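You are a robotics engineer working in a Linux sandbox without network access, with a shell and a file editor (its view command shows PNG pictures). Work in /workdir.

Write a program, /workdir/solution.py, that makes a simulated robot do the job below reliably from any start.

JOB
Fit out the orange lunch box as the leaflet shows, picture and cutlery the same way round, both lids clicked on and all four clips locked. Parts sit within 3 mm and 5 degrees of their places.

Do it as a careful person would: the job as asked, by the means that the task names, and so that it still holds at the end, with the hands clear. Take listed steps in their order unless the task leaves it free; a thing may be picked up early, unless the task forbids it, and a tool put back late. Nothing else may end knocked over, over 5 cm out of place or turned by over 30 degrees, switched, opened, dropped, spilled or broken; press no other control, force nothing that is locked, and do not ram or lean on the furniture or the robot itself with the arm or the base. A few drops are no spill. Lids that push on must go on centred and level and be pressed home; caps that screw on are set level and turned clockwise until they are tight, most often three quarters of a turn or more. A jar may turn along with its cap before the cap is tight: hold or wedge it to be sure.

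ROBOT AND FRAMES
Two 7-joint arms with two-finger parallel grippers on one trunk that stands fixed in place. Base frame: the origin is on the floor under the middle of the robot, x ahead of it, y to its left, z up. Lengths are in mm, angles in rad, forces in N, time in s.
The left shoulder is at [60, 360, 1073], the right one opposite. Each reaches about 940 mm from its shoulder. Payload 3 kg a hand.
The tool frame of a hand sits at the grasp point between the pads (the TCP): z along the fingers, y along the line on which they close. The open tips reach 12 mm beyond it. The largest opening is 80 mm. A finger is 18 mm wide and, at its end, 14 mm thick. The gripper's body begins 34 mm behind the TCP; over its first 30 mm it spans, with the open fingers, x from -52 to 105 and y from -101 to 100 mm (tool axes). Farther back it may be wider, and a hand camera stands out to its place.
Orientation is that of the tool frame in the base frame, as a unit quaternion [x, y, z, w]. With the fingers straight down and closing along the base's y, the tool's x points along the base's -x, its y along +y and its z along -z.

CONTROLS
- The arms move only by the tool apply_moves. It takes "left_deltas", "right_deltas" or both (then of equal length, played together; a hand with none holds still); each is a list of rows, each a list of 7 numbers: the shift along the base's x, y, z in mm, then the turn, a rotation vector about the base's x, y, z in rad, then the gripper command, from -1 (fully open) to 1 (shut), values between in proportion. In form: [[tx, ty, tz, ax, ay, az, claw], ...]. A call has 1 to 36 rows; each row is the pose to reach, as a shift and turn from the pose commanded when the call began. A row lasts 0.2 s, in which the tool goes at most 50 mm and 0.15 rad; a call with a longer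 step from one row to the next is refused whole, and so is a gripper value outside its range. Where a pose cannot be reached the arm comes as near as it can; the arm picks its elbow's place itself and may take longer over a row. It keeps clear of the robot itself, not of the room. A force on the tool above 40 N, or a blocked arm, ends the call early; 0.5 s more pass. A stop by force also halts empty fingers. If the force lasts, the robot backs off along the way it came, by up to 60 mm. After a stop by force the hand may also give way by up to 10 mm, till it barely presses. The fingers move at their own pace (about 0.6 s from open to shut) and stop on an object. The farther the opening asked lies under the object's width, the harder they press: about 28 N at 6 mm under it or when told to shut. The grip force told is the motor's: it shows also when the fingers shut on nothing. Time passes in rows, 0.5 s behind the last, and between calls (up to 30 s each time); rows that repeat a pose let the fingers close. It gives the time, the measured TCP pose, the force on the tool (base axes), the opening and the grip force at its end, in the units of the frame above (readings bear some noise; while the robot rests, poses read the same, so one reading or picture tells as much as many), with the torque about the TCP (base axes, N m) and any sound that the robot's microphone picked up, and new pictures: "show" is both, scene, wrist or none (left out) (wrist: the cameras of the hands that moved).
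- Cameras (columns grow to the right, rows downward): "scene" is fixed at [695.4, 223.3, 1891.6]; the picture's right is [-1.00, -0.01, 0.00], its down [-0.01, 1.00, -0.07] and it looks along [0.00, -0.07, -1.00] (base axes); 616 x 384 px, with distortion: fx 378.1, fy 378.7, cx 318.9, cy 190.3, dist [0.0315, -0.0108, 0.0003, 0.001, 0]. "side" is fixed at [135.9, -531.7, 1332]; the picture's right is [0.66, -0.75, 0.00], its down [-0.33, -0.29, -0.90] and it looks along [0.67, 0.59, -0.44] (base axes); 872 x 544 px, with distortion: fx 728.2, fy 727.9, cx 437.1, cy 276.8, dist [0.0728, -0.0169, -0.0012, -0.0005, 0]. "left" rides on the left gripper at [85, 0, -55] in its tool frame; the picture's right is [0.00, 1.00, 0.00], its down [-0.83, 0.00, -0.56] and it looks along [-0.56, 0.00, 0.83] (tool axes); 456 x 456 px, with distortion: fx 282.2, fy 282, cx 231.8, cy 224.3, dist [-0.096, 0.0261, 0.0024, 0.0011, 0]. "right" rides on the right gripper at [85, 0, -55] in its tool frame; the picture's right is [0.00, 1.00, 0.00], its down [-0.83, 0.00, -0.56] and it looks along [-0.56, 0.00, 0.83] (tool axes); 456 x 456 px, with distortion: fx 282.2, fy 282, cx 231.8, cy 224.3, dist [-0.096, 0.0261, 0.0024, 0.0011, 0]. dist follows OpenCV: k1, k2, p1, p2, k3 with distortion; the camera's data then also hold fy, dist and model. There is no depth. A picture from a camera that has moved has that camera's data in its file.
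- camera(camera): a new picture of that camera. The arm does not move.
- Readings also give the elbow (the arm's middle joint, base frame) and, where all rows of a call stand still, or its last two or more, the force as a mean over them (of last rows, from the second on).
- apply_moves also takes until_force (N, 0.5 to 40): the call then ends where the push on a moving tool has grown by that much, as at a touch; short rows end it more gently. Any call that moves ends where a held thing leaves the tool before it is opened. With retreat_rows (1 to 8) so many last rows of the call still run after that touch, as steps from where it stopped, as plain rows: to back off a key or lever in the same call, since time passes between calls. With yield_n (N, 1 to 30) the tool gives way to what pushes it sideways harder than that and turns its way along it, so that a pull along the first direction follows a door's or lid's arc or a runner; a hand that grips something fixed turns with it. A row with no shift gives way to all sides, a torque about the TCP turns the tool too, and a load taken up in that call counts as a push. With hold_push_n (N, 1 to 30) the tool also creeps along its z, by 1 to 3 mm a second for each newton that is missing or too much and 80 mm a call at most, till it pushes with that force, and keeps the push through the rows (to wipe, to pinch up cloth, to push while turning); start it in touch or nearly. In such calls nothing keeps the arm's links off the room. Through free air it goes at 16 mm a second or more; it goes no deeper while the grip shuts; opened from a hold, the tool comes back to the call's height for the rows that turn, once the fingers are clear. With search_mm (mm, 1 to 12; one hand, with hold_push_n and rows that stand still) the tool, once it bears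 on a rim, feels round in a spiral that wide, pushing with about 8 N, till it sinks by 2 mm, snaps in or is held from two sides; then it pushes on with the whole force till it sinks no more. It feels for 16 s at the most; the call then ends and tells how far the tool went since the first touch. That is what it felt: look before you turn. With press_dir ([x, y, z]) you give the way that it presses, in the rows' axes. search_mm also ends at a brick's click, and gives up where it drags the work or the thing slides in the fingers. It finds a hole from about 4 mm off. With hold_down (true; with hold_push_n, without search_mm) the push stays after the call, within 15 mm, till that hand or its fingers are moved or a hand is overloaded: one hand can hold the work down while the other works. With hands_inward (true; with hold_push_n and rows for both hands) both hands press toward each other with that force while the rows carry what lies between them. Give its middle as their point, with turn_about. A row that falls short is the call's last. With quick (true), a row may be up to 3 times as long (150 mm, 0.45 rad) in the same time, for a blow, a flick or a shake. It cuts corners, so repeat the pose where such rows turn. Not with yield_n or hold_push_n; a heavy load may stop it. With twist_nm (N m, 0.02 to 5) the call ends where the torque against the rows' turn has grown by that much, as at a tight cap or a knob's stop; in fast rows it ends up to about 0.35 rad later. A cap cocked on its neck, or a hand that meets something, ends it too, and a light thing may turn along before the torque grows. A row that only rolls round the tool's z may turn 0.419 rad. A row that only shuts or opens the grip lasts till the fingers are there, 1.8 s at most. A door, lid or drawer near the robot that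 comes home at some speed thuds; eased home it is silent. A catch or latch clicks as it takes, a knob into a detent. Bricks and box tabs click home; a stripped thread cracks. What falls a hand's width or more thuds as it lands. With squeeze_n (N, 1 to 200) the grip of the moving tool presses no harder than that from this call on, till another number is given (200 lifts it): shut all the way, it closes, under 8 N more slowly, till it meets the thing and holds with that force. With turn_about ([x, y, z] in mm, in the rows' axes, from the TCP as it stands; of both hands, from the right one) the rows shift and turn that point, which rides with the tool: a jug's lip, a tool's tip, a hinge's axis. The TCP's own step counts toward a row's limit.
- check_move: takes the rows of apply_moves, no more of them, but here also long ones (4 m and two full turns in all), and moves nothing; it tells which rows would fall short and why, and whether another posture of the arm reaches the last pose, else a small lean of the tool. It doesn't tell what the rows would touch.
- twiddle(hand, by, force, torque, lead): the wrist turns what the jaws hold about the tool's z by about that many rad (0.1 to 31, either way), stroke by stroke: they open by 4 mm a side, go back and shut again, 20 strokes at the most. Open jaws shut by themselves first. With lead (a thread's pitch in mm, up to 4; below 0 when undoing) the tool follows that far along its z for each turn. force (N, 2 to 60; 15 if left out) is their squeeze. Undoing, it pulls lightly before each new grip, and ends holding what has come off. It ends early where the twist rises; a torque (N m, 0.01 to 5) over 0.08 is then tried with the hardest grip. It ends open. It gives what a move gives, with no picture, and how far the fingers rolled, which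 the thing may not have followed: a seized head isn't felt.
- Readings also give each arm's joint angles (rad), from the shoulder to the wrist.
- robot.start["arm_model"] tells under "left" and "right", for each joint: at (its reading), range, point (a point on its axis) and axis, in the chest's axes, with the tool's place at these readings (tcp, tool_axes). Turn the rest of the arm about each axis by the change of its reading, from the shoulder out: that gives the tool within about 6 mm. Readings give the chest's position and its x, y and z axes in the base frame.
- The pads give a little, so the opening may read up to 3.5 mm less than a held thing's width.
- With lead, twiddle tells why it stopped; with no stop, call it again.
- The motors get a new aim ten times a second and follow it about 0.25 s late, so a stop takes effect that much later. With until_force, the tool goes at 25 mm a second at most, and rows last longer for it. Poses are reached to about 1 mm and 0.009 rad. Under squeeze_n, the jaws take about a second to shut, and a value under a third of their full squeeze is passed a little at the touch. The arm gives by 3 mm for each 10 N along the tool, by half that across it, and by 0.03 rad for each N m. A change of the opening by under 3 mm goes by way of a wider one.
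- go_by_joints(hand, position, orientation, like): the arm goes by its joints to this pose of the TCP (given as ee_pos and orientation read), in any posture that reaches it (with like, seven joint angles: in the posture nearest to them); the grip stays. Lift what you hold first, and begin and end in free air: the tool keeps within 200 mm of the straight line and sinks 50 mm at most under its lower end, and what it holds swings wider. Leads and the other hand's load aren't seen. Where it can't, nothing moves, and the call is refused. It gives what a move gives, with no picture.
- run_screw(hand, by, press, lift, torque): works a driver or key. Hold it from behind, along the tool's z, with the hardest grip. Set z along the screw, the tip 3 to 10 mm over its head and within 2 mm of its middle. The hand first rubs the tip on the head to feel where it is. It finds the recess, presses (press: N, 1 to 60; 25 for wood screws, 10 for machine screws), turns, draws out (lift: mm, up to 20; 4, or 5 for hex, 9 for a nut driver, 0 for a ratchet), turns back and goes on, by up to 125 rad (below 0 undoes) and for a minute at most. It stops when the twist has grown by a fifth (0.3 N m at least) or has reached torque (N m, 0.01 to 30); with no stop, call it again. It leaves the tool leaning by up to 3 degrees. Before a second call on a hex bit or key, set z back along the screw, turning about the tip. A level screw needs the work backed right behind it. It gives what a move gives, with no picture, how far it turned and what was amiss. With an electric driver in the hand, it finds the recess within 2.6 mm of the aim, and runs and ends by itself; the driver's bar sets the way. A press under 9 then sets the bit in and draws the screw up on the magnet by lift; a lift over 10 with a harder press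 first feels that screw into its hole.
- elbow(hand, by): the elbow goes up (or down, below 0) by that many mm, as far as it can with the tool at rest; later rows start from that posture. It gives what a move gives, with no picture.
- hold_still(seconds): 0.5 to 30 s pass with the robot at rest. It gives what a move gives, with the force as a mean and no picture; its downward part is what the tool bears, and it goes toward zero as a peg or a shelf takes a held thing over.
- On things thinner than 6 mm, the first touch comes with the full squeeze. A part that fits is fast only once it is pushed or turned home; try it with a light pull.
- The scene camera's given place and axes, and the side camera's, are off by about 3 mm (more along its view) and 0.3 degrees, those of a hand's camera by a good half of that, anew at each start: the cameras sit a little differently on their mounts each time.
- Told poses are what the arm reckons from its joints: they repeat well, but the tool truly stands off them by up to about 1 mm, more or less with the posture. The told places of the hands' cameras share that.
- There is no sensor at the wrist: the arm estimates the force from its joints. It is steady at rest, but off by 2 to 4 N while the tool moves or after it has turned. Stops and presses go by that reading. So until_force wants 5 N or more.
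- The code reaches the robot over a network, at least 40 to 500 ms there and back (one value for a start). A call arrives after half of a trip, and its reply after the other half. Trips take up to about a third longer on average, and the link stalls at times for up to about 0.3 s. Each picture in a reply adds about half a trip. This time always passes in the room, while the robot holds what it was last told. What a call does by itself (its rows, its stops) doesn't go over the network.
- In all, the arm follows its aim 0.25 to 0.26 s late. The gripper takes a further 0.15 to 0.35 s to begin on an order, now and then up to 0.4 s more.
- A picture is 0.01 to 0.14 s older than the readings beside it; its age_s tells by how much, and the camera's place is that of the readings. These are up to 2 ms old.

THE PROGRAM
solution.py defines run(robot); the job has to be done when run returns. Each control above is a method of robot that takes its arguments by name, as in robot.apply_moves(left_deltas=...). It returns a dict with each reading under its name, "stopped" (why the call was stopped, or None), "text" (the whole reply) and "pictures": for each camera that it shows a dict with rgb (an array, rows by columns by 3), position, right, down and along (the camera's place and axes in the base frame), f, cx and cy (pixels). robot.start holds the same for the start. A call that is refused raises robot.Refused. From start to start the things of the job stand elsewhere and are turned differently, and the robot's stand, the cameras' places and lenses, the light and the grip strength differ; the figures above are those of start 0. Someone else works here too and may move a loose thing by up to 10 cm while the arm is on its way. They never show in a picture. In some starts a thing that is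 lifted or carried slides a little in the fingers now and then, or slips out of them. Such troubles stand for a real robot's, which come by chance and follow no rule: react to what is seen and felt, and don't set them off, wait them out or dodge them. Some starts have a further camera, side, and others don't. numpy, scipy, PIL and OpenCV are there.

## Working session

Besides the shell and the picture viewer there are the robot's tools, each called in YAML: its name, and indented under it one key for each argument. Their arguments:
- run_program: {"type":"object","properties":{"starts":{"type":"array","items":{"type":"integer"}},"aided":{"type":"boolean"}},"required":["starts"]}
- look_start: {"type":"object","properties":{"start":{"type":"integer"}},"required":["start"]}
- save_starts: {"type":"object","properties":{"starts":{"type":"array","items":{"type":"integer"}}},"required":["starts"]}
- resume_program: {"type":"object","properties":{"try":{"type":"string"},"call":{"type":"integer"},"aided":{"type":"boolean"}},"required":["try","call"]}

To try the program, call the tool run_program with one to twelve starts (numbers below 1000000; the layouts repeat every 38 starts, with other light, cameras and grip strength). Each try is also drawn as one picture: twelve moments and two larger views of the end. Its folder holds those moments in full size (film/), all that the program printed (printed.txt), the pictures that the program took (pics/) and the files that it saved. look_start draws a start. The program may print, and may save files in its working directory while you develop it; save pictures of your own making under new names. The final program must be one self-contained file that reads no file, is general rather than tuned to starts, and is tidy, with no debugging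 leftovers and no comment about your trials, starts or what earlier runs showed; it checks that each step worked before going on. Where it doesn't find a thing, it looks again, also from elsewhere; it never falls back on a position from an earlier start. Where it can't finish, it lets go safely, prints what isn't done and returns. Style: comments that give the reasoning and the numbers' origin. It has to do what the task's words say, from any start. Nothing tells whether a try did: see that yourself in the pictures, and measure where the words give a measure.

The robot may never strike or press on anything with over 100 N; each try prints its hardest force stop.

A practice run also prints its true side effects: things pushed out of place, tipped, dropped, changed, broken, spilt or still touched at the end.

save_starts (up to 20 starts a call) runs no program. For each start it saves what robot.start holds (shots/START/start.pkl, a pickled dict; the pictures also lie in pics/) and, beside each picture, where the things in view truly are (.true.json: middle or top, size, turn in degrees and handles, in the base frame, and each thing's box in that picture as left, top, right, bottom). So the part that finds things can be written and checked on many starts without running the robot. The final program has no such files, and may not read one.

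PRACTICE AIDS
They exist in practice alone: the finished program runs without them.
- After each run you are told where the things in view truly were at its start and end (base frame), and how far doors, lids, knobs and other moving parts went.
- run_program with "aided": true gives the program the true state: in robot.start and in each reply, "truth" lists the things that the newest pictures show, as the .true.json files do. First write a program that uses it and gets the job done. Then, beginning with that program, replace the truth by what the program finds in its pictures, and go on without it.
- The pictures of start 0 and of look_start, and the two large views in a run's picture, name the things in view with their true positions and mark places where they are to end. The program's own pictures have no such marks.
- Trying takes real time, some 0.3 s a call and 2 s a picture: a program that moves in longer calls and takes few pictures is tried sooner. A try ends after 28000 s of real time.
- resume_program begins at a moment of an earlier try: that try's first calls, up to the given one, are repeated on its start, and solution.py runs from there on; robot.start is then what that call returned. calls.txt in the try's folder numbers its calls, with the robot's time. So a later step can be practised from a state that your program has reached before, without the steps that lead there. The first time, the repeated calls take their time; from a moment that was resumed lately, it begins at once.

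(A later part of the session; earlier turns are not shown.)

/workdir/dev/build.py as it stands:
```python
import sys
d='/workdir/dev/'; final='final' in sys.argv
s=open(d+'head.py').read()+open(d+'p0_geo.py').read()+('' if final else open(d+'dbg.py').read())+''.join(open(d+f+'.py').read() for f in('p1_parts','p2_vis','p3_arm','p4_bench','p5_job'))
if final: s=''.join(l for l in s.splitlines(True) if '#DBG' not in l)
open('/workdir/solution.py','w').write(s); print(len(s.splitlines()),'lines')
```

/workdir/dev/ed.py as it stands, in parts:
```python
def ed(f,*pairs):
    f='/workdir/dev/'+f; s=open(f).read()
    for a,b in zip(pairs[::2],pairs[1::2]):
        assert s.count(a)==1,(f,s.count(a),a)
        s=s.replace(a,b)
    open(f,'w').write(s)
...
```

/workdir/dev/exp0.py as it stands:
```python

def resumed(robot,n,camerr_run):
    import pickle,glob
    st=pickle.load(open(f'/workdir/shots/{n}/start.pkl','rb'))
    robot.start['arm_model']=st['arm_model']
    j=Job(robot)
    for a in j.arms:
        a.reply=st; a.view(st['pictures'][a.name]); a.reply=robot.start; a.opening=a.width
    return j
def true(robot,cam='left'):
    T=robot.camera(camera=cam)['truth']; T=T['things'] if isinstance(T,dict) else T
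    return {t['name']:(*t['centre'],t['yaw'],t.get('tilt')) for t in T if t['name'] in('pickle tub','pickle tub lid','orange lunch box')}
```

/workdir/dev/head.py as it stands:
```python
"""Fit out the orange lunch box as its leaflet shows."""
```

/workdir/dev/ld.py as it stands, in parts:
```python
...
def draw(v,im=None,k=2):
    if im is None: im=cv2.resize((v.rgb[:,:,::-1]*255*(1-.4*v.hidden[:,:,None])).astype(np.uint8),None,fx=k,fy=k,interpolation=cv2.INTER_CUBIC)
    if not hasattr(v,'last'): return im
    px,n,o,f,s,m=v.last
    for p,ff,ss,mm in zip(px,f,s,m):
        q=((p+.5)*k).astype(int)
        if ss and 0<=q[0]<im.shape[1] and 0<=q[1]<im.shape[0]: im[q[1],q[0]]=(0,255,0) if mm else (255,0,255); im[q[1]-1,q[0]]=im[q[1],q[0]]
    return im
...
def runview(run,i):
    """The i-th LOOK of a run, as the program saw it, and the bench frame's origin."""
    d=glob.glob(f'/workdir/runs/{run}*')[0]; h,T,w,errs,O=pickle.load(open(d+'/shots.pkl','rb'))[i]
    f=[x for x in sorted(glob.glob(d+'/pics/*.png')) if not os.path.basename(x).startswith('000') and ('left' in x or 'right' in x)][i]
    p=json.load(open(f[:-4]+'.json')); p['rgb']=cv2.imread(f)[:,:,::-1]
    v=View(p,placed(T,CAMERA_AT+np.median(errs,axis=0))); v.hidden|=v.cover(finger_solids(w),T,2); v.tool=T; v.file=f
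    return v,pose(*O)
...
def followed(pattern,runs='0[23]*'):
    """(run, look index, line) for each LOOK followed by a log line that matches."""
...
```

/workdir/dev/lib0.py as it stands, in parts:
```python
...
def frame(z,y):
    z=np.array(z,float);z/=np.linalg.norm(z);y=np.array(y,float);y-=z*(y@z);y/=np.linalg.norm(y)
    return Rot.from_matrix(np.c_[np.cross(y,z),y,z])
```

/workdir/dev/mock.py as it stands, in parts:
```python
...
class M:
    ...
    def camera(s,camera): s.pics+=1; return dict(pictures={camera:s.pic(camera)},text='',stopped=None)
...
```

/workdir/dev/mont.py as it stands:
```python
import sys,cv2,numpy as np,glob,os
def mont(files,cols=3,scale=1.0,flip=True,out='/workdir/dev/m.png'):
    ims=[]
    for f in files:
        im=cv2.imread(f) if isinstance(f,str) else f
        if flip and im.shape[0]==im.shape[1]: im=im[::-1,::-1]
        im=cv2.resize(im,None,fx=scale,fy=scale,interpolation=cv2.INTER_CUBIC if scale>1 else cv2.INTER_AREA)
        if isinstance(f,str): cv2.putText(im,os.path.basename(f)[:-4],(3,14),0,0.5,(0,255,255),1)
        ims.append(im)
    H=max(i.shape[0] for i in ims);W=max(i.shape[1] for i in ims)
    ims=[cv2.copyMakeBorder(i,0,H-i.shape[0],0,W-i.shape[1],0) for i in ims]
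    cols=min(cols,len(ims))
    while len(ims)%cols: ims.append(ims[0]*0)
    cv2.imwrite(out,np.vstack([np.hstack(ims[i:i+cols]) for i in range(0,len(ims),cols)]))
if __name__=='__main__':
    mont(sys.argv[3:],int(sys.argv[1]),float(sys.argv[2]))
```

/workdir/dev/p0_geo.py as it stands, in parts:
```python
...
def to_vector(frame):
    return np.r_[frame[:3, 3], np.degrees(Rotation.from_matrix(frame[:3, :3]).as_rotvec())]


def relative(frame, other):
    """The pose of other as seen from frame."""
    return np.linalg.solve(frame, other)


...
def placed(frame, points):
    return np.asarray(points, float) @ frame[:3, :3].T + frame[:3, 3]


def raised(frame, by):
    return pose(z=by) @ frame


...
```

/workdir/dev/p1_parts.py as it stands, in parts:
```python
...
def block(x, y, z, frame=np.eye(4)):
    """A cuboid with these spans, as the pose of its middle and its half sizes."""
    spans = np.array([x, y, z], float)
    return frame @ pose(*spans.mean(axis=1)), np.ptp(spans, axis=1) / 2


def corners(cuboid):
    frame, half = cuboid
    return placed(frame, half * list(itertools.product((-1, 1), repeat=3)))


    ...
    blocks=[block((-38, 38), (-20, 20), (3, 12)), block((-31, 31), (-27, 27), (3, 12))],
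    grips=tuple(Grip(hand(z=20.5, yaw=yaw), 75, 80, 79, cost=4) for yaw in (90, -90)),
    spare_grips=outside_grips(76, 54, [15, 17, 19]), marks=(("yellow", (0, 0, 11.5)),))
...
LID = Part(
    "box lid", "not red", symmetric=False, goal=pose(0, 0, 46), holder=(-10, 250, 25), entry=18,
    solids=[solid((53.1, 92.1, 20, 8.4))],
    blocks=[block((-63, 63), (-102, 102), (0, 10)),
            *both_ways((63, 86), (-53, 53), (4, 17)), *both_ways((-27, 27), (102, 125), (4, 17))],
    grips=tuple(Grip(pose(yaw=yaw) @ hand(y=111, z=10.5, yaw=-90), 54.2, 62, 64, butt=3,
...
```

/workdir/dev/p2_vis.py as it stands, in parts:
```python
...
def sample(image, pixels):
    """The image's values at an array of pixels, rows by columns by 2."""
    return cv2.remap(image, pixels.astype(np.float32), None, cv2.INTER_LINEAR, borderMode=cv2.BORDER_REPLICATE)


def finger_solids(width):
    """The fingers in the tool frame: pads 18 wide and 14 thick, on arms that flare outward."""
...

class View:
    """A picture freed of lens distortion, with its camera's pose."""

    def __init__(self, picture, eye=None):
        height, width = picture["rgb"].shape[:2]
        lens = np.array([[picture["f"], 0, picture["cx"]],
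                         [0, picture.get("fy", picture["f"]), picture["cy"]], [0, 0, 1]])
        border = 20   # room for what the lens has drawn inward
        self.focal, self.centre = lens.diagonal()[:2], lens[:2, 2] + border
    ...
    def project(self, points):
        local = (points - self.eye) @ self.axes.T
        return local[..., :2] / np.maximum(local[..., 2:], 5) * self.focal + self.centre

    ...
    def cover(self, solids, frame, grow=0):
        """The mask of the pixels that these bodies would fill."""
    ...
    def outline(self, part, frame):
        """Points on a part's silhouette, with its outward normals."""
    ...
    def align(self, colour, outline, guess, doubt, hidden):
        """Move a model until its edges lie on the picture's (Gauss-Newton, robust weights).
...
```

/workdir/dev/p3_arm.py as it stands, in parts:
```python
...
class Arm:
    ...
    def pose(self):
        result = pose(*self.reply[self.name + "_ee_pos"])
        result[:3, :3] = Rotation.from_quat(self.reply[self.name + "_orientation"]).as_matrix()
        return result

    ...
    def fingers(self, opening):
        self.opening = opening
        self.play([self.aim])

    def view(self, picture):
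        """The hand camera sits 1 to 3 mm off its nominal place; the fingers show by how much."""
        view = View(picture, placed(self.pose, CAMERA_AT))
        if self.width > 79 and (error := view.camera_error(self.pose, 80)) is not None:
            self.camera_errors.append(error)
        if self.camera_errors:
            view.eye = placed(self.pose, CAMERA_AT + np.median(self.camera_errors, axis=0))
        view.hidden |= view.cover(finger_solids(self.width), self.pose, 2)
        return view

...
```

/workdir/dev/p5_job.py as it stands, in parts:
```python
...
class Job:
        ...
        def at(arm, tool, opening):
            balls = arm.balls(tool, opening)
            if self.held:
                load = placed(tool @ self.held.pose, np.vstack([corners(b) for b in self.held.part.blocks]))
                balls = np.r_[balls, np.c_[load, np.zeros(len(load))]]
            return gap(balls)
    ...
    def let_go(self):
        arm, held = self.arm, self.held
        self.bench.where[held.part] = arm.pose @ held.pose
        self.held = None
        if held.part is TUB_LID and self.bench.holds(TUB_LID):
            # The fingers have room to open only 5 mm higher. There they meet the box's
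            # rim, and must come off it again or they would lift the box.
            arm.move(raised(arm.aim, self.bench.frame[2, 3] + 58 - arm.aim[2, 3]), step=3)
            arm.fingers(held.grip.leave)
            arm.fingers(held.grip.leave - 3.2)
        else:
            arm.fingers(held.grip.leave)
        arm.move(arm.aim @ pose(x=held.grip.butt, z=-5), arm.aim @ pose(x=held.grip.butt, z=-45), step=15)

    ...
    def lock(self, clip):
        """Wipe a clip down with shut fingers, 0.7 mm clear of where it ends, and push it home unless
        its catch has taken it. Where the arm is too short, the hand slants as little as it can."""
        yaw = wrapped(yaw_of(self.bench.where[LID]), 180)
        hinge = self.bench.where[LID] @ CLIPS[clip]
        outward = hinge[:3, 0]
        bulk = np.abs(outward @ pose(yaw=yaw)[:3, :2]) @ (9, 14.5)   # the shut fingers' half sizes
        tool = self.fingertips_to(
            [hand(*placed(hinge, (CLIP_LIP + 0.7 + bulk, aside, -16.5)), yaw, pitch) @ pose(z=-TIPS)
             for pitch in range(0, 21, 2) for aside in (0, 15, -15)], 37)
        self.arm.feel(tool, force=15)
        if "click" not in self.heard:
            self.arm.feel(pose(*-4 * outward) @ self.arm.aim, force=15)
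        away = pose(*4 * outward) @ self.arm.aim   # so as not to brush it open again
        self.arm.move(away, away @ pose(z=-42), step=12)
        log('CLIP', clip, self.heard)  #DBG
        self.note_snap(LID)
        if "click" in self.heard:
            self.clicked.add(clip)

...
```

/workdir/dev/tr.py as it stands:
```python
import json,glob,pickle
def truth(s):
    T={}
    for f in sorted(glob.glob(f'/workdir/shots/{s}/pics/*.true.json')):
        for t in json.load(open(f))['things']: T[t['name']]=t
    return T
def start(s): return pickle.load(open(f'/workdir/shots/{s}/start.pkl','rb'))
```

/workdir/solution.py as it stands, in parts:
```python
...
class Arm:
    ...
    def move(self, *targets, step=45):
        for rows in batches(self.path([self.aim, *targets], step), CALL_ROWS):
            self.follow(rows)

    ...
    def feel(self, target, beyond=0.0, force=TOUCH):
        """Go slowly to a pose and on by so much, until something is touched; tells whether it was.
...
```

```bash
cd /workdir/dev && cat > t.py <<'E'
from ld import *
ims=[]
for run,i in (('037_start63',19),('037_start62',30)):
    v,O=runview(run,i); g=LID.grips[0]
    for p in (0,):
        r=v.align(LID.colour,lambda at:v.outline(LID,at@g.hang),v.tool@pose(pitch=p),(2,1,4,3,4,2),v.hidden)
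        print(to_vector(relative(v.tool,r[0])),r[1:])
    ims.append(draw(v,k=2)[::-1,::-1][150:850])
cv2.imwrite('m.png',np.hstack(ims))
E
python3 t.py; grep -h "in hand box lid" ../runs/03[257]*/log.txt | sed 's/  */ /g'
```

```text
[-1.42 -0.08 -0.5  -0.57  3.6  -0.05] (np.float64(0.6084714750337387), np.float64(0.7508417508417509))
[-1.96  0.05 -1.2  -0.34  6.44 -0.07] (np.float64(0.9937896896203001), np.float64(0.7569444444444444))
 in hand box lid 0.95 slid 0.96 [ 0.1 -0.1 -0.5 0.1 -0.8 0.2] [-0.4 -0.1 -0.2 0.1 -1. 0.2]
 in hand box lid 0.93 slid 0.93 [-0.3 -0.1 -0.7 -0.3 1.2 0.6] [-0.5 -0. -0.6 -0.3 1.1 0.6]
 in hand box lid 0.90 slid 0.91 [ 0.1 0. -0.2 -0.3 -0.8 0.2] [-0. -0. -0.1 -0.3 -0.9 0.2]
 in hand box lid 0.84 slid 0.84 [-0.2 0.1 -1. -0.1 0.5 -0.2] [-0.3 0. -0.9 -0.1 0.5 -0.2]
 in hand box lid 0.99 slid 0.99 [-0.3 -0.3 -0.7 -0.3 1.5 0.3] [-0.4 -0.3 -0.6 -0.3 1.6 0.3]
 in hand box lid 0.99 slid 1.00 [-0.3 -0.1 -0.4 -0.1 1.4 0.2] [-0.7 -0. -0.2 -0.1 1.4 0.2]
 in hand box lid 1.00 slid 1.00 [-0.1 -0.2 -0.3 -0.2 0.3 0.2] [-0.5 -0.2 -0. -0.2 0.2 0.2]
 in hand box lid 0.56 slid 0.54 [ 0. -0. 0.6 0.1 0. -0.1] [ 0.1 -0. 0.5 0.1 0.4 -0. ]
 in hand box lid 0.54 slid 0.53 [ 0.1 -0. 1. 0.2 0.1 -0.1] [ 0.1 -0. 0.8 0.3 0.6 -0.1]
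 in hand box lid 0.80 slid 1.00 [-0. 0.7 -1.1 1.2 0.6 2.2] [-1.9 -0.1 -1.1 -0.2 3.4 -0.7]
 in hand box lid 1.00 slid 1.00 [ 0.2 -0. -0.3 -0.3 -1.2 0.1] [-0.1 -0.1 -0.1 -0.3 -1.3 0. ]
 in hand box lid 0.82 slid 0.82 [-0.4 -0.2 -0.9 -0.2 1.7 -0.1] [-0.8 -0.3 -0.7 -0.2 1.6 -0.2]
 in hand box lid 0.55 slid 0.99 [ 0. 0. 0.1 -0.4 0. 0.2] [-1.1 -0.2 -0.5 -0.4 3.6 0.1]
 in hand box lid 0.93 slid 0.93 [-0.1 0.2 -0.3 -0.1 0.1 0.2] [-0.3 0.2 -0.1 -0.1 0. 0.2]
 in hand box lid 0.87 slid 0.87 [-0.3 0.2 -0.1 -0.3 1.3 0.2] [-1. 0.2 0.2 -0.4 1.1 0.2]
 in hand box lid 0.97 slid 0.98 [-0.2 -0.1 -0.8 -0.1 0.3 0.1] [-0.5 -0. -0.6 -0.1 0.2 0.2]
 in hand box lid 0.54 slid 0.99 [ 0. 0. 0.4 -0.3 0. 0.2] [-1.9 0. -0.8 -0.3 6.4 -0.1]
 in hand box lid 0.68 slid 0.63 [-0. 0.3 -0.4 0.8 0.5 2.4] [ 0.1 0. 2.6 -0.5 -8.1 0.1]
 in hand box lid 0.64 slid 0.69 [-0. -0.4 -0.3 1.5 0.8 3.8] [-1.8 -0.2 -1. -0.6 5.6 0.1]
 in hand box lid 0.68 slid 0.64 [-0. 0.2 -0.9 1.2 0.5 2.3] [ 0.1 0. 2.1 -0.1 -8.2 0. ]
 in hand box lid 0.51 slid 0.69 [ 0. 0. 0.1 -0.2 0. 0.1] [-1.6 -0.2 -1.2 -0.3 5.9 -0.1]
 in hand box lid 0.80 slid 0.80 [-0.4 0. -1.1 -0.2 1.6 0. ] [-0.9 0. -0.8 -0.2 1.6 0. ]
 in hand box lid 0.93 slid 0.94 [-0.2 0.1 -1.1 -0.2 0.4 0.1] [-0.9 -0. -0.7 -0.2 0.3 0. ]
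 in hand box lid 0.74 slid 0.91 [ 0. 0.6 -0.3 0.8 0.6 2.3] [-1.3 -0. -0.5 -0.4 3. 0. ]
 in hand box lid 0.82 slid 0.82 [ 0.2 -0. -0.2 -0.1 -0.7 0.1] [ 0.6 -0.1 -0.4 -0.1 -0.6 0.1]
```

View /workdir/dev/m.png

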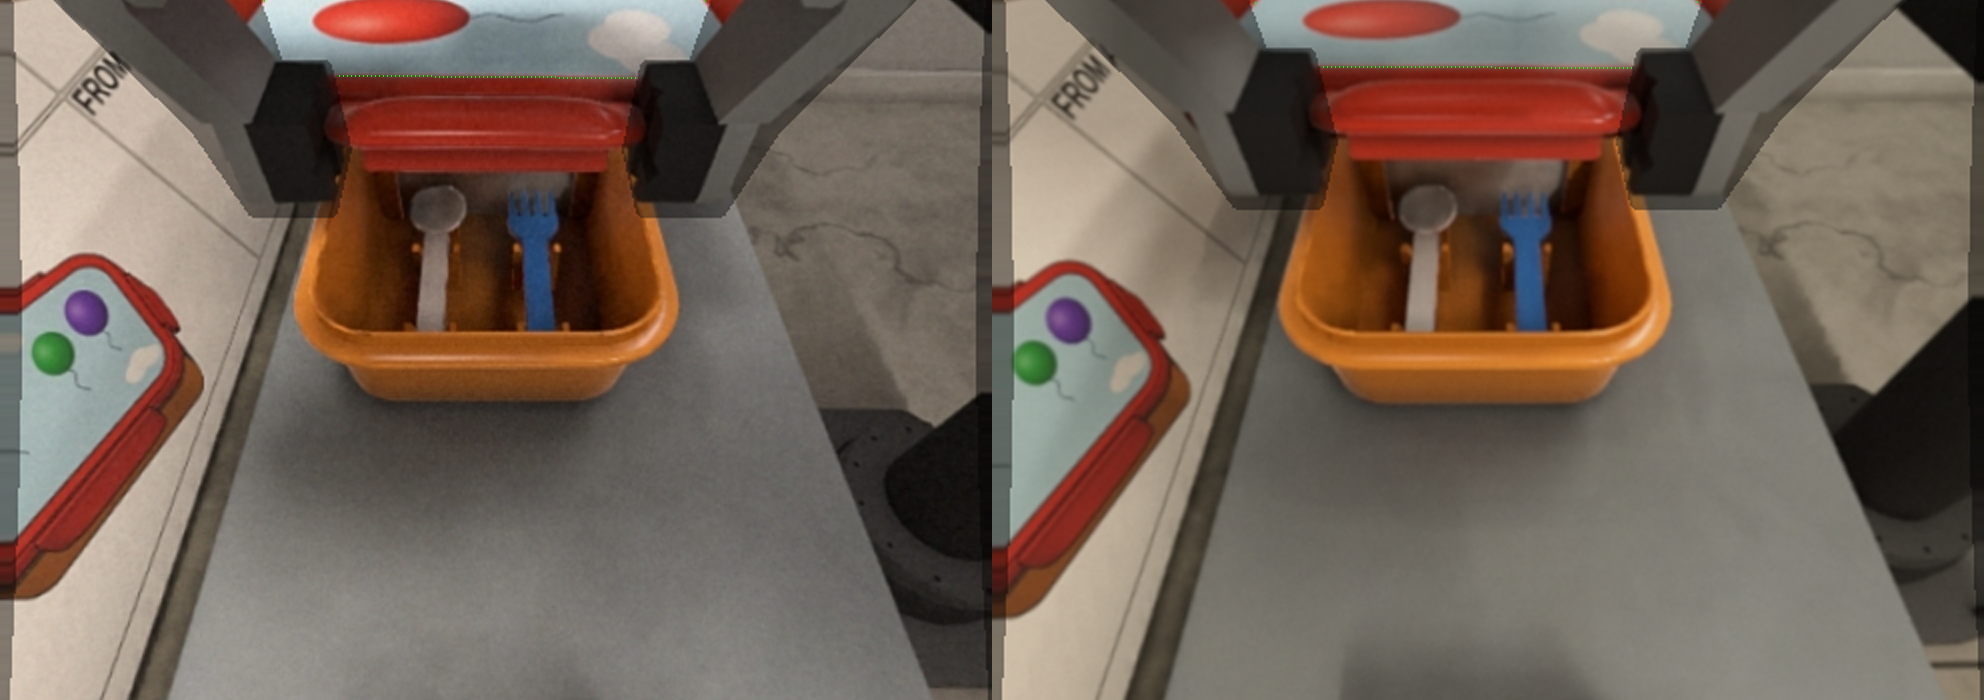

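```bash
cd /workdir/dev && sed -i 's/draw(v,k=2)\[::-1,::-1\]\[150:850\]/draw(v,k=3)[::-1,::-1][30:380,330:1150]/; s/np.hstack/np.vstack/' t.py && python3 t.py
```

```text
[-1.42 -0.08 -0.5  -0.57  3.6  -0.05] (np.float64(0.6084714750337387), np.float64(0.7508417508417509))
[-1.96  0.05 -1.2  -0.34  6.44 -0.07] (np.float64(0.9937896896203001), np.float64(0.7569444444444444))
```

View /workdir/dev/m.png

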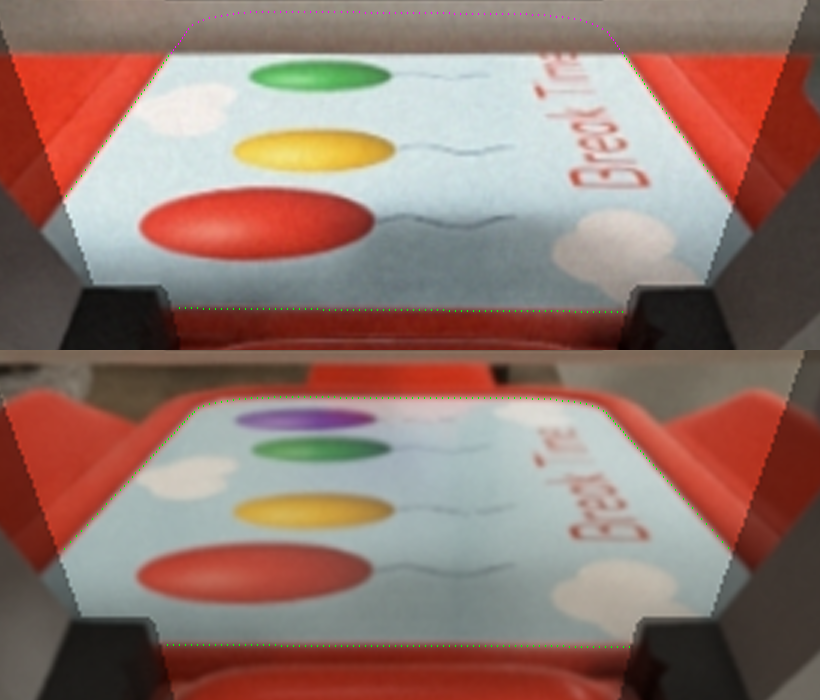

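```bash
cd /workdir/dev && cat > t.py <<'E'
from ld import *
rows=[]
for run,i,l in followed('in hand box lid','03[2-7]*'):
    v,O=runview(run,i)
    eye=placed(np.linalg.inv(v.tool),v.eye)
    # sample along tool z at x=0, y=+-25..30 (over the red frame or picture)
    zs=np.arange(-36,-15,.1)
    P=np.array([[[0,y,z] for z in zs] for y in (-15,-8,0,8,15)])
    c=sample(v.rgb,v.project(placed(v.tool,P))).mean(0)
    g=np.linalg.norm(np.gradient(gaussian_filter1d(c,2,axis=0),axis=0),axis=1)
    k=next(k for k in range(1,len(g)-1) if g[k]>.006 and g[k]>=g[k-1] and g[k]>g[k+1])
    print(run,eye,'edge z at x=0: %.1f'%zs[k], 'x at z=-34: %.1f'%(eye[0]*(zs[k]+34)/(zs[k]-eye[2])))
E
python3 t.py | awk '!s[$1]++'
```

```text
032_start44 [ 83.22   0.34 -53.49] edge z at x=0: -31.1 x at z=-34: 10.8
032_start46 [ 85.58   0.85 -54.39] edge z at x=0: -31.2 x at z=-34: 10.3
032_start48 [ 84.65   0.16 -54.5 ] edge z at x=0: -31.2 x at z=-34: 10.2
032_start50 [ 86.78   0.   -56.07] edge z at x=0: -31.2 x at z=-34: 9.8
032_start51 [ 86.04   0.11 -53.85] edge z at x=0: -30.2 x at z=-34: 13.8
035_start52 [ 84.13   0.22 -53.01] edge z at x=0: -29.9 x at z=-34: 14.9
035_start53 [ 83.57   0.06 -51.28] edge z at x=0: -28.0 x at z=-34: 21.5
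035_start54 [ 82.88  -0.55 -51.99] edge z at x=0: -29.2 x at z=-34: 17.5
035_start55 [ 85.39   0.72 -52.76] edge z at x=0: -29.9 x at z=-34: 15.3
035_start56 [ 84.25   0.27 -55.79] edge z at x=0: -31.8 x at z=-34: 7.7
037_start58 [ 87.16   0.75 -53.96] edge z at x=0: -29.8 x at z=-34: 15.1
037_start59 [ 85.6    0.7  -54.14] edge z at x=0: -30.9 x at z=-34: 11.4
037_start60 [ 86.59   1.11 -55.34] edge z at x=0: -31.6 x at z=-34: 8.8
037_start61 [ 85.69   0.63 -53.82] edge z at x=0: -30.2 x at z=-34: 13.8
037_start62 [ 84.26  -0.98 -53.6 ] edge z at x=0: -30.9 x at z=-34: 11.5
037_start63 [ 85.16  -0.14 -56.22] edge z at x=0: -31.6 x at z=-34: 8.3
037_start64 [ 86.4    0.94 -54.44] edge z at x=0: -31.4 x at z=-34: 9.7
037_start65 [ 83.63  -0.14 -54.14] edge z at x=0: -31.2 x at z=-34: 10.2
037_start66 [ 85.78   0.16 -56.48] edge z at x=0: -30.9 x at z=-34: 10.4
```

```bash
cd /workdir/dev && cat > t.py <<'E'
from ld import *
ims=[];done=set()
for run,i,l in followed('in hand box lid','03[2-7]*'):
    if run in done: continue
    done.add(run)
    v,O=runview(run,i)
    eye=placed(np.linalg.inv(v.tool),v.eye)
    im=(v.rgb[:,:,::-1]*255*(1-.5*v.hidden[:,:,None])).astype(np.uint8).copy()
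    im=cv2.resize(im,None,fx=2,fy=2)
    for x,c in((15,(255,255,0)),(20,(0,255,255)),(25,(0,255,0))):
        p=(v.project(placed(v.tool,[[x,0,-34]]))[0]*2).astype(int); cv2.line(im,(p[0]-10,p[1]),(p[0]+10,p[1]),c,1)
    im=np.ascontiguousarray(im[::-1,::-1][0:130,400:590]); cv2.putText(im,'%s %.1f'%(run[-2:],eye[2]),(2,125),0,.5,(0,0,0),1); ims.append(im)
ims=ims[:18]
cv2.imwrite('m.png',np.vstack([np.hstack(ims[k:k+6]) for k in (0,6,12)]))
E
python3 t.py
```

```text
(no output)
```

View /workdir/dev/m.png

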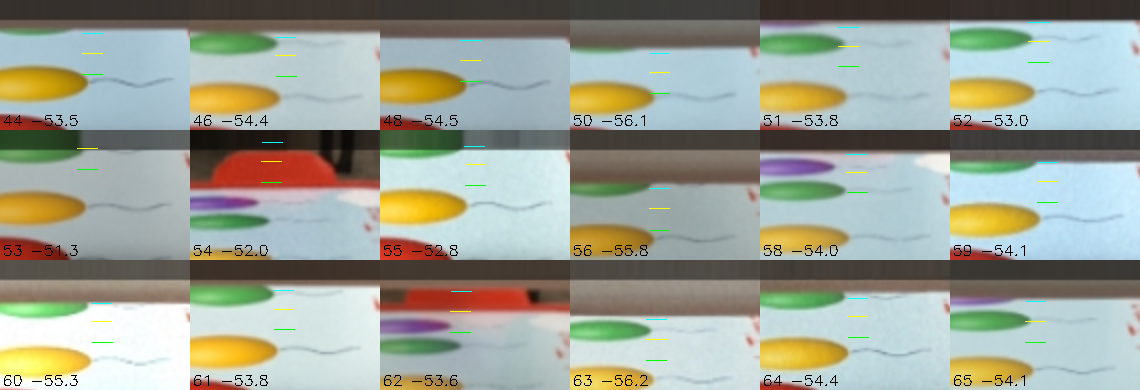

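```bash
cd /workdir/dev && head -9 ../runs/036_start52/printed.txt | cut -c1-200; tail -1 ../runs/036_start52/printed.txt; for n in 58 59 60 61 62 63 64 65 66; do ./lg 037_start$n | grep -B4 "^CLIP near" | grep -E "heard|TOUCH" | sed 's/ e-\?[0-9]* yaw.*err/ err/'; done
```

```text
70 [] [0.4, 0.8, 0.8] [(' lunch box lid', [685.0, 84.0, 821.0], 0, None), ('near side clip', [609.0, 83.0, 823.0], None, None)]
64 [] [-1.3, -0.4, 2.0] [(' lunch box lid', [685.0, 84.0, 821.0], 0, None), ('near side clip', [611.0, 83.0, 816.0], None, None)]
61 [] [0.3, 1.0, 2.2] [(' lunch box lid', [685.0, 84.0, 821.0], 0, None), ('near side clip', [614.0, 83.0, 814.0], None, None)]
58 [] [-1.5, 0.4, -0.7] [(' lunch box lid', [685.0, 84.0, 821.0], 0, None), ('near side clip', [616.0, 83.0, 813.0], None, None)]
55 ['click'] [-1.9, 0.4, -1.6] [(' lunch box lid', [685.0, 84.0, 821.0], 0, None), ('near side clip', [619.0, 83.0, 811.0], None, None)]
52 [] [-1.0, -1.4, 1.8] [(' lunch box lid', [685.0, 84.0, 821.0], 0, None), ('near side clip', [619.0, 83.0, 811.0], None, None)]
49 [] [1.2, 0.5, -0.5] [(' lunch box lid', [685.0, 84.0, 821.0], 0, None), ('near side clip', [619.0, 83.0, 811.0], None, None)]
46 [] [-1.0, 0.0, 1.8] [(' lunch box lid', [685.0, 84.0, 821.0], 0, None), ('near side clip', [619.0, 83.0, 811.0], None, None)]
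43 [] [1.9, -0.4, -0.2] [(' lunch box lid', [685.0, 84.0, 821.0], 0, None), ('near side clip', [619.0, 83.0, 811.0], None, None)]
[]
 372.8 l [-75.6 0.1 49.2] err [0.4 -0.3 0.2] F -1.8 -0.5 -2.6 w 0.0 28.5 heard: pop, click
 374.4 l [-80.1 0.9 90.4] err [-0.1 0.5 -0.6] F 0.1 -0.5 -2.2 w 0.0 28.1 heard: snap
 353.2 l [-75.6 -7.8 49.1] err [0.6 0.4 0.1] F -1.3 1.3 -0.6 w 0.0 20.6 heard: click
 381.5 l [-75.1 -12.6 48.6] err [-0.1 0 -0.4] F -3.6 1.2 0.3 w 0.0 34.1 heard: pop, click
 383.2 l [-79.2 -12.8 90.6] err [-0.2 -0.2 -0.4] F -1.9 1.5 0.2 w 0.0 33.8 heard: snap
 280.0 l [-83.1 1.2 49.6] err [-0.4 0 0.6] F -0.5 1.4 4.2 w 0.0 22.6 heard: click
 345.2 l [-75.7 0 49.2] err [0.1 0 0.2] F -1.0 -1.7 -3.2 w 0.0 18.2 heard: pop, click
 346.8 l [-80.2 0.5 90.5] err [-0.4 0.5 -0.5] F -2.3 -0.8 -3.1 w 0.0 18.5 heard: snap
 396.4 l [-79.6 -2.6 49.3] err [0 -0.4 0.3] F -0.9 -0.4 0.3 w 0.0 24.7 heard: click
 378.5 l [-80.8 -0.2 49.3] err [0.3 0.4 0.3] F 1.0 0.7 -0.1 w 0.0 23.2 heard: click
 358.5 l [-80.3 3.1 49.] err [-0.5 -0.1 0.] F -0.9 1.5 -1.6 w 0.0 30.0 heard: click
 375.1 l [-76.6 0.6 48.9] err [-0.5 -0.5 -0.1] F -2.5 -0.8 1.0 w 0.0 31.8 heard: pop, click
 376.8 l [-80.7 1.3 90.4] err [-0.6 0.2 -0.6] F -1.1 -0.7 0.1 w 0.0 31.8 heard: snap
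```

View /workdir/dev/panel6.png

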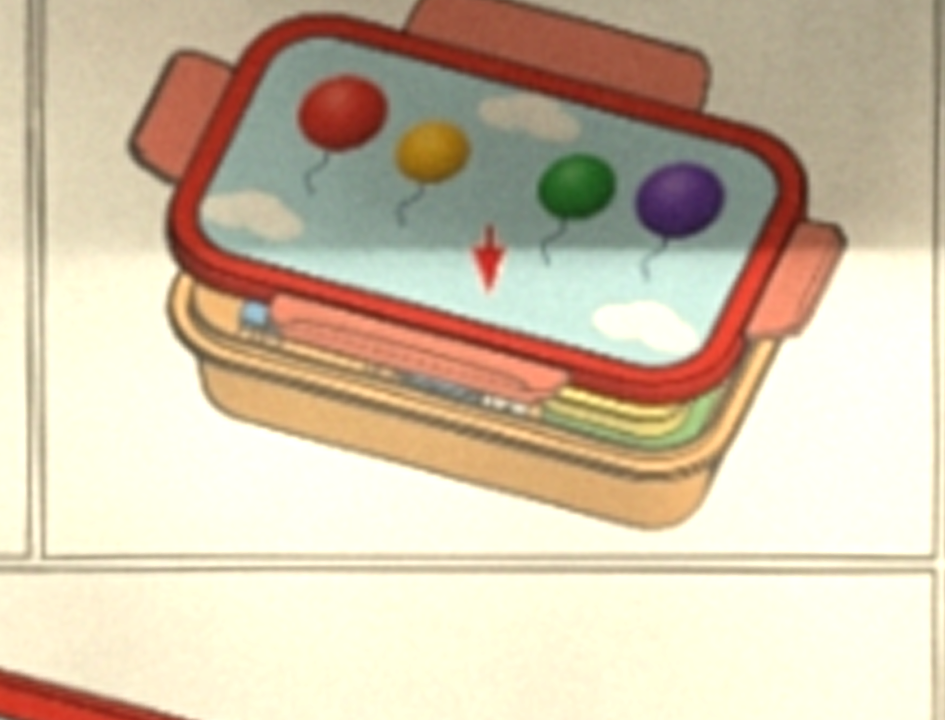

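```bash
cd /workdir/dev && ./lg 037_start58 | grep -B9 "^CLIP near" | sed 's/ e-\?[0-9]* yaw/ yaw/; s/| div.*| lid/lid/' | cut -c1-150; grep -E " 3(6[0-9]|7[0-2])\.[0-9] s" ../runs/037_start58/calls.txt | tr '\n' ' '; grep roughness ../runs/037_start58/log.txt
```

```text
 365.6 l [-0.1 -0.7 159.8] yaw 0.1 [0 0.1] err [0.2 -0.6 -0.2] F 1.3 -0.7 -2.8 w 80.0 0.0
 LOOK 25 lid 735 136 821 y0 t0 | box 735 136 794 y1 t0
 measure box lid free 1.00 flat 0.99 seen 1.00 [0.2 0.6 46. 0 0 0.3] free-flat [0 -0.3 0.5 0.4 -0.1 0.1]
INSPECT box lid 0.0 mm 0.0 deg [0 0 0 0 0 -0.]
STEP near clip
 367.1 l [-80.4 0.8 86.5] yaw 0.1 [-0.1 -0.2] err [-0.4 0.4 0.5] F 1.2 -2.4 -0.4 w 0.0 28.5
 371.1 l [-80.1 0.2 48.9] yaw 0.1 [0 -0.] err [-0.1 -0.2 -0.1] F 1.1 0.3 1.0 w 0.0 28.4
 372.8 l [-75.6 0.1 49.2] yaw 0.1 [0 -0.] err [0.4 -0.3 0.2] F -1.8 -0.5 -2.6 w 0.0 28.5 heard: pop, click
 374.4 l [-80.1 0.9 90.4] yaw 0.1 [0 -0.1] err [-0.1 0.5 -0.6] F 0.1 -0.5 -2.2 w 0.0 28.1 heard: snap
CLIP near clip ['pop', 'click', 'snap']
236 360.1 s apply_moves 237 361.1 s apply_moves 238 362.9 s apply_moves 239 364.8 s apply_moves 240 365.6 s apply_moves 241 365.7 s camera 242 367.1 s apply_moves 243 371.1 s apply_moves 244 372.8 s apply_moves roughness 0.00684516 0.020136165 [734.8 136.4 768.8   0.    0.   -0.1]
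```

```bash
cd /workdir/dev && cat > exp.py <<'E'
def run(robot):
    j=resumed(robot,20,''); a=j.arm; a.opening=0; B=pose(734.8,136.4,768.8); ORIGIN[:]=B[:3,3]
    def T(tag):
        T=robot.camera(camera='scene')['truth']; T=T['things'] if isinstance(T,dict) else T
        T2=robot.camera(camera='left')['truth']; T2=T2['things'] if isinstance(T2,dict) else T2
        print(tag,a.pose[:3,3]-ORIGIN,j.heard,{t['name'][-8:]:(*t['centre'],t.get('tilt')) for t in T+T2 if t['name'] in('balloon lunch box lid','orange lunch box near side clip','orange lunch box')}); j.heard.clear()
    T('start')
    for k in range(4):
        a.feel(pose(x=1)@a.aim,force=15); T(k)
    a.move(pose(x=-4)@a.aim); T('back')
E
python3 build.py; cat exp0.py exp.py >> ../solution.py
```

```text
1312 lines
```

resume_program:
  try: "037_start58"
  call: 243
  aided: true

```text
start 58: the program ran to its end; ended at 379 s after 17 calls; force stops 0; side effects: none; picture: runs/040_start58/film.png
truly, at the start (base frame, mm): lunch box divider middle [730.0, -25.0, 791.0], turned -90.0 degrees; pickle tub middle [786.0, -120.0, 785.0], turned -82.0 degrees; small spoon middle [697.0, -150.0, 784.0], turned -90.0 degrees; small fork middle [655.0, -150.0, 783.0], turned -90.0 degrees; pickle tub lid middle [753.0, -295.0, 766.0], turned 84.0 degrees; balloon lunch box lid middle [725.0, 385.0, 799.0], turned -90.0 degrees; orange lunch box middle [735.0, 135.0, 794.0], turned -90.0 degrees; orange lunch box right end clip middle [725.0, 272.0, 805.0], turned to 110.0 degrees (shut 0.0, open 110.0); lunch box work board middle [715.0, 135.0, 779.0], turned -90.0 degrees; orange lunch box near side clip middle [650.0, 385.0, 805.0], turned to 110.0 degrees (shut 0.0, open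 110.0); purple lunch box left end clip middle [745.0, -480.0, 932.0], turned to -0.0 degrees (shut 0.0, open 110.0); lunch box leaflet middle [929.0, 149.0, 893.0], turned -90.0 degrees; purple lunch box near side clip middle [686.0, -583.0, 932.0], turned to -0.0 degrees (shut 0.0, open 110.0); orange lunch box far side clip middle [800.0, 385.0, 805.0], turned to 110.0 degrees (shut 0.0, open 110.0); purple lunch box lid middle [750.0, -580.0, 941.0], turned -87.0 degrees; purple lunch box middle [750.0, -580.0, 915.0], turned -87.0 degrees
truly, at the end (base frame, mm): lunch box divider middle [738.0, 119.0, 794.0], turned -90.0 degrees; pickle tub middle [738.0, 84.0, 788.0], turned 90.0 degrees; small spoon middle [758.0, 173.0, 792.0], turned -89.0 degrees; small fork middle [718.0, 173.0, 791.0], turned -90.0 degrees; pickle tub lid middle [738.0, 84.0, 807.0], turned 90.0 degrees; balloon lunch box lid middle [738.0, 136.0, 821.0], turned -90.0 degrees; orange lunch box near side clip middle [672.0, 136.0, 811.0], turned to 0.2 degrees (shut 0.0, open 110.0); lunch box work board middle [715.0, 135.0, 779.0], turned -90.0 degrees; orange lunch box middle [737.0, 136.0, 794.0], turned -90.0 degrees; orange lunch box right end clip middle [738.0, 23.0, 827.0], turned to 109.8 degrees (shut 0.0, open 110.0); orange lunch box left end clip middle [738.0, 250.0, 826.0], turned to 105.7 degrees (shut 0.0, open 110.0); orange lunch box far side clip middle [813.0, 136.0, 827.0], turned to 109.8 degrees (shut 0.0, open 110.0); lunch box leaflet middle [929.0, 149.0, 893.0], turned -90.0 degrees; purple lunch box near side clip middle [686.0, -583.0, 932.0], turned to -0.0 degrees (shut 0.0, open 110.0); purple lunch box left end clip middle [745.0, -480.0, 932.0],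 turned to -0.0 degrees (shut 0.0, open 110.0); purple lunch box lid middle [750.0, -580.0, 941.0], turned -87.0 degrees
truly, parts that move: orange lunch box right end clip turns from 0 (shut) to 110 (open) degrees: 110 at the start, 109.8 to 110 on the way, 109.8 at the end; orange lunch box near side clip turns from 0 (shut) to 110 (open) degrees: 110 at the start, 0.1 to 110 on the way, 0.2 at the end; purple lunch box left end clip turns from 0 (shut) to 110 (open) degrees: -0 at the start, -0 to -0 on the way, -0 at the end; purple lunch box near side clip turns from 0 (shut) to 110 (open) degrees: -0 at the start, -0 to -0 on the way, -0 at the end; orange lunch box far side clip turns from 0 (shut) to 110 (open) degrees: 110 at the start, 109.8 to 110 on the way, 109.8 at the end; orange lunch box left end clip turns from 0 (shut) to 110 (open) degrees: 110 at the start, 103.2 to 110 on the way, 105.7 at the end; right bench cupboard door turns from 0 (shut) to 108 (open) degrees: 0 at the start, 0 to 0 on the way, 0 at the end; purple lunch box far side clip turns from 0 (shut) to 110 (open) degrees: -0 at the start, -0 to -0 on the way, -0 at the end
start [-80.2   0.5  49. ] [] {' box lid': (735.0, 136.0, 821.0, 0), 'ide clip': (670.0, 136.0, 811.0, None), 'unch box': (735.0, 136.0, 794.0, 0)}
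0 [-79.1   0.6  49. ] [] {' box lid': (735.0, 136.0, 821.0, 0), 'ide clip': (670.0, 136.0, 811.0, None), 'unch box': (735.0, 136.0, 794.0, 0)}
1 [-78.    0.3  48.9] ['pop', 'click'] {' box lid': (736.0, 136.0, 821.0, 0), 'ide clip': (670.0, 136.0, 811.0, None), 'unch box': (735.0, 136.0, 794.0, 0)}
2 [-77.3   0.7  49. ] [] {' box lid': (737.0, 136.0, 821.0, 0), 'ide clip': (671.0, 136.0, 811.0, None), 'unch box': (736.0, 136.0, 794.0, 0)}
3 [-75.8   0.3  49.2] [] {' box lid': (738.0, 136.0, 821.0, 0), 'ide clip': (672.0, 136.0, 811.0, None), 'unch box': (737.0, 136.0, 794.0, 0)}
back [-79.8   0.4  49. ] ['snap'] {' box lid': (738.0, 136.0, 821.0, 0), 'ide clip': (672.0, 136.0, 811.0, None), 'unch box': (737.0, 136.0, 794.0, 0)}
```

```bash
cd /workdir/dev && cat > exp.py <<'E'
def run(robot):
    j=resumed(robot,20,''); a=j.arm; a.opening=0; B=pose(734.8,136.4,768.8); ORIGIN[:]=B[:3,3]
    def T(tag):
        T=robot.camera(camera='left')['truth']; T=T['things'] if isinstance(T,dict) else T
        if tag=='start': print([t for t in T if t['name']=='orange lunch box near side clip'])
        print(tag,a.pose[:3,3]-ORIGIN,j.heard,[[v for k,v in t.items() if k not in('name','size','box','pixel','top','handles','yaw')] for t in T if t['name']=='orange lunch box near side clip']); j.heard.clear()
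    T('start')
    for k in range(2):
        a.feel(pose(x=.7)@a.aim,force=15); T(k)
E
python3 build.py; cat exp0.py exp.py >> ../solution.py
```

```text
1312 lines
```

resume_program:
  try: "037_start58"
  call: 243
  aided: true

```text
start 58: the program ran to its end; ended at 374 s after 5 calls; force stops 0; side effects: none; picture: runs/041_start58/film.png
truly, at the start (base frame, mm): lunch box divider middle [730.0, -25.0, 791.0], turned -90.0 degrees; pickle tub middle [786.0, -120.0, 785.0], turned -82.0 degrees; small spoon middle [697.0, -150.0, 784.0], turned -90.0 degrees; small fork middle [655.0, -150.0, 783.0], turned -90.0 degrees; pickle tub lid middle [753.0, -295.0, 766.0], turned 84.0 degrees; balloon lunch box lid middle [725.0, 385.0, 799.0], turned -90.0 degrees; orange lunch box middle [735.0, 135.0, 794.0], turned -90.0 degrees; orange lunch box right end clip middle [725.0, 272.0, 805.0], turned to 110.0 degrees (shut 0.0, open 110.0); lunch box work board middle [715.0, 135.0, 779.0], turned -90.0 degrees; orange lunch box near side clip middle [650.0, 385.0, 805.0], turned to 110.0 degrees (shut 0.0, open 110.0); purple lunch box left end clip middle [745.0, -480.0, 932.0], turned to -0.0 degrees (shut 0.0, open 110.0); lunch box leaflet middle [929.0, 149.0, 893.0], turned -90.0 degrees; purple lunch box near side clip middle [686.0, -583.0, 932.0], turned to -0.0 degrees (shut 0.0, open 110.0); orange lunch box far side clip middle [800.0, 385.0, 805.0], turned to 110.0 degrees (shut 0.0, open 110.0); purple lunch box lid middle [750.0, -580.0, 941.0], turned -87.0 degrees; purple lunch box middle [750.0, -580.0, 915.0], turned -87.0 degrees
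truly, at the end (base frame, mm): balloon lunch box lid middle [735.0, 136.0, 821.0], turned -90.0 degrees; orange lunch box near side clip middle [670.0, 136.0, 811.0], turned to 0.5 degrees (shut 0.0, open 110.0); lunch box work board middle [715.0, 135.0, 779.0], turned -90.0 degrees; orange lunch box middle [735.0, 136.0, 794.0], turned -89.0 degrees; orange lunch box left end clip middle [734.0, 250.0, 826.0], turned to 105.7 degrees (shut 0.0, open 110.0); orange lunch box right end clip middle [736.0, 23.0, 827.0], turned to 109.9 degrees (shut 0.0, open 110.0); orange lunch box far side clip middle [810.0, 137.0, 827.0], turned to 109.9 degrees (shut 0.0, open 110.0); lunch box leaflet middle [929.0, 149.0, 893.0], turned -90.0 degrees; purple lunch box near side clip middle [686.0, -583.0, 932.0], turned to -0.0 degrees (shut 0.0, open 110.0); purple lunch box left end clip middle [745.0, -480.0, 932.0], turned to -0.0 degrees (shut 0.0, open 110.0); purple lunch box lid middle [750.0, -580.0, 941.0], turned -87.0 degrees; purple lunch box middle [750.0, -580.0, 915.0], turned -87.0 degrees
truly, parts that move: orange lunch box right end clip turns from 0 (shut) to 110 (open) degrees: 110 at the start, 109.9 to 110 on the way, 109.9 at the end; orange lunch box near side clip turns from 0 (shut) to 110 (open) degrees: 110 at the start, 0.5 to 110 on the way, 0.5 at the end; purple lunch box left end clip turns from 0 (shut) to 110 (open) degrees: -0 at the start, -0 to -0 on the way, -0 at the end; purple lunch box near side clip turns from 0 (shut) to 110 (open) degrees: -0 at the start, -0 to -0 on the way, -0 at the end; orange lunch box far side clip turns from 0 (shut) to 110 (open) degrees: 110 at the start, 109.9 to 110 on the way, 109.9 at the end;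 orange lunch box left end clip turns from 0 (shut) to 110 (open) degrees: 105.7 at the start, 105.7 to 105.7 on the way, 105.7 at the end
[{'name': 'orange lunch box near side clip', 'centre': [670.0, 136.0, 811.0], 'handles': [[666.0, 136.0, 804.0]], 'moves': 'turns', 'axis': [-0.01, 1.0, 0.0], 'pivot': [671.0, 136.0, 822.0], 'now': 0.9, 'shut_open': [0.0, 110.0]}]
start [-80.2   0.5  49. ] [] [[[670.0, 136.0, 811.0], 'turns', [-0.01, 1.0, 0.0], [671.0, 136.0, 822.0], 0.9, [0.0, 110.0]]]
0 [-79.2   0.6  49. ] [] [[[670.0, 136.0, 811.0], 'turns', [-0.01, 1.0, 0.0], [671.0, 136.0, 822.0], 0.9, [0.0, 110.0]]]
1 [-78.8  -0.2  49.2] ['click'] [[[670.0, 136.0, 811.0], 'turns', [-0.01, 1.0, 0.0], [670.0, 136.0, 822.0], 0.5, [0.0, 110.0]]]
```

```bash
cd /workdir/dev && cat > t.py <<'E'
from ed import *
ed('p2_vis.py','''class View:''','''PALM = corners(block((-17, 17), (-100, 100), (-36, -34)))   # the face of the gripper's body


class View:''')
ed('p3_arm.py','view.hidden |= view.cover(finger_solids(self.width), self.pose, 2)','view.hidden |= view.cover([PALM, *finger_solids(self.width)], self.pose, 2)')
ed('ld.py','v.hidden|=v.cover(finger_solids(w),T,2)','v.hidden|=v.cover([PALM,*finger_solids(w)],T,2)')
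ed('p5_job.py','''            # The fingers have room to open only 5 mm higher. There they meet the box's
            # rim, and must come off it again or they would lift the box.
            arm.move(raised(arm.aim, self.bench.frame[2, 3] + 58 - arm.aim[2, 3]), step=3)
            arm.fingers(held.grip.leave)
            arm.fingers(held.grip.leave - 3.2)
        else:
            arm.fingers(held.grip.leave)
''','''            # The jaws open by 3 mm at the least. The box's rim leaves room for that only 7 mm higher.
            arm.move(raised(arm.aim, self.bench.frame[2, 3] + 60.3 - arm.aim[2, 3]), step=3)
        arm.fingers(held.grip.leave)
''','''        if "click" not in self.heard:
            self.arm.feel(pose(*-4 * outward) @ self.arm.aim, force=15)
''','''        for _ in range(8):   # a millimetre too far would shove the lid off its seat
            if "click" not in self.heard:
                self.arm.feel(pose(*-0.5 * outward) @ self.arm.aim, force=15)
''')
ed('p1_parts.py','75, 80, 79, cost=4','75, 80, 78.4, cost=4')
E
python3 t.py; sed -n 30,75p mock.py | cut -c1-220; grep -h "^PLAN tub [lr].* 1 " ../runs/03*/log.txt | wc -l;  grep -h -A12 "^PLAN tub [lr].* 1 " ../runs/0[23]*/log.txt | grep -oE " w [0-3]\.[0-9] " | sort | uniq -c
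```

```text
            P=placed(F,pts); z=(P-v.eye)@v.axes[2]-15
            if z.min()<0: P=np.array([a+(b-a)*za/(za-zb) for a,za in zip(P,z) for b,zb in zip(P,z) if za>0>zb]+list(P[z>0]))
            if len(P)>2: cv2.fillConvexPoly(im,cv2.convexHull(np.int32(np.round((v.project(P)-20+.5)*3-.5))),col)
        fill(corners(block((-125,85),(-380,380),(-1,0))),s.B,(100,105,108))
        for part in sorted(s.W,key=lambda q:-1e9 if q is BOX else placed(s.W[q],np.vstack(q.solids))[:,2].max()):
            F=s.W[part]
            if part is LID:
                for k,b in zip([None,'far clip','near clip','left clip','right clip'],part.blocks):
                    if k not in s.clips: fill(corners(b),F,(200,30,25))
            if part is DIVIDER: fill(solid((50.3,1.4,.1,43.7),(45,1.4,.1,0)),F,(140,135,130) if lean(F)<45 else COL[part])
            for so in (SEEN_IN_HAND[part] if part in (FORK,SPOON) and F[2,3]>800 else part).solids: fill(so,F,COL[part])
            if part is TUB_LID: fill(so,F,(150,128,14)); fill(so[so[:,2]>10],F,COL[part])
            if part is BOX:
                for b in CRADLES: fill(corners(b),F,(150,75,10))
            for col,pt in part.marks: fill(ring(12,12,12,0)+pt,F,dict(red=(200,30,25),green=(40,130,40))[col])
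        if c in s.T:
            w=s.w[c]/2
            for sg in(1,-1):
                fill(corners(block((-9,9),sorted((sg*(w+9.3),sg*(w+14))),(-20,10))),T,(170,170,170)); fill(corners(block((-9,9),sorted((sg*w,sg*(w+9.3))),(-4.1,10))),T,(30,30,30))
        im=cv2.GaussianBlur(cv2.resize(im,(W,H),interpolation=cv2.INTER_AREA),(0,0),.6)
        return dict(p,rgb=im)
    def camera(s,camera): s.pics+=1; return dict(pictures={camera:s.pic(camera)},text='',stopped=None)
    def floor(s,part,F):
        b=Bench(s.B); b.where[BOX]=s.W[BOX]; return b.level(part,F[:3,3])
    def elbow(s,hand,by): return dict(s.s)
    def apply_moves(s,until_force=None,**k):
        s.calls+=1; s.s=dict(s.s,stopped=None,text='')
        for h in s.T:
            r=k.get(h+'_deltas')
            if r is None: continue
            r=np.array([[0]*7]+r); assert len(r)<=37,len(r); assert abs(r[:,6]).max()<=1
            d=np.diff(r,axis=0); assert np.linalg.norm(d[:,:3],axis=1).max()<=50 and np.linalg.norm(d[:,3:6],axis=1).max()<=.15
            T0=s.T[h]
            for row in r[1:]:
                T=from_vector(np.r_[0,0,0,np.degrees(row[3:6])])@T0; T[:3,3]=T0[:3,3]+row[:3]; s.T[h]=T; s.s['t']+=.2
                if h in s.held:
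                    part,g,rel=s.held[h]; s.W[part]=T@rel
                    if part is TUB_LID and part in s.snap: s.W[TUB]=s.W[part]@pose(z=-29)
                    if until_force and placed(s.W[part],np.vstack([corners(b) for b in part.blocks]+[np.zeros((1,3))]))[:,2].min()<s.floor(part,s.W[part]): s.s['stopped']='touch'; break
                elif until_force and s.w[h]<1:
                    if T[2,3]<781: s.s['stopped']='touch'
                    for part,top in((LID,10),(TUB_LID,12)):
                        x,y,z=relative(s.W[part],T)[:3,3]
                        if np.hypot(x,y)<10 and z<top+12: s.s['stopped']='touch'; s.s['text']='heard: snap'; s.snap.add(part)
                    x,y,z=relative(s.W[LID],T)[:3,3]
                    for n,c in {n:placed(H,(22,0,0)).round() for n,H in CLIPS.items()}.items():
1
      4  w 2.6 
```

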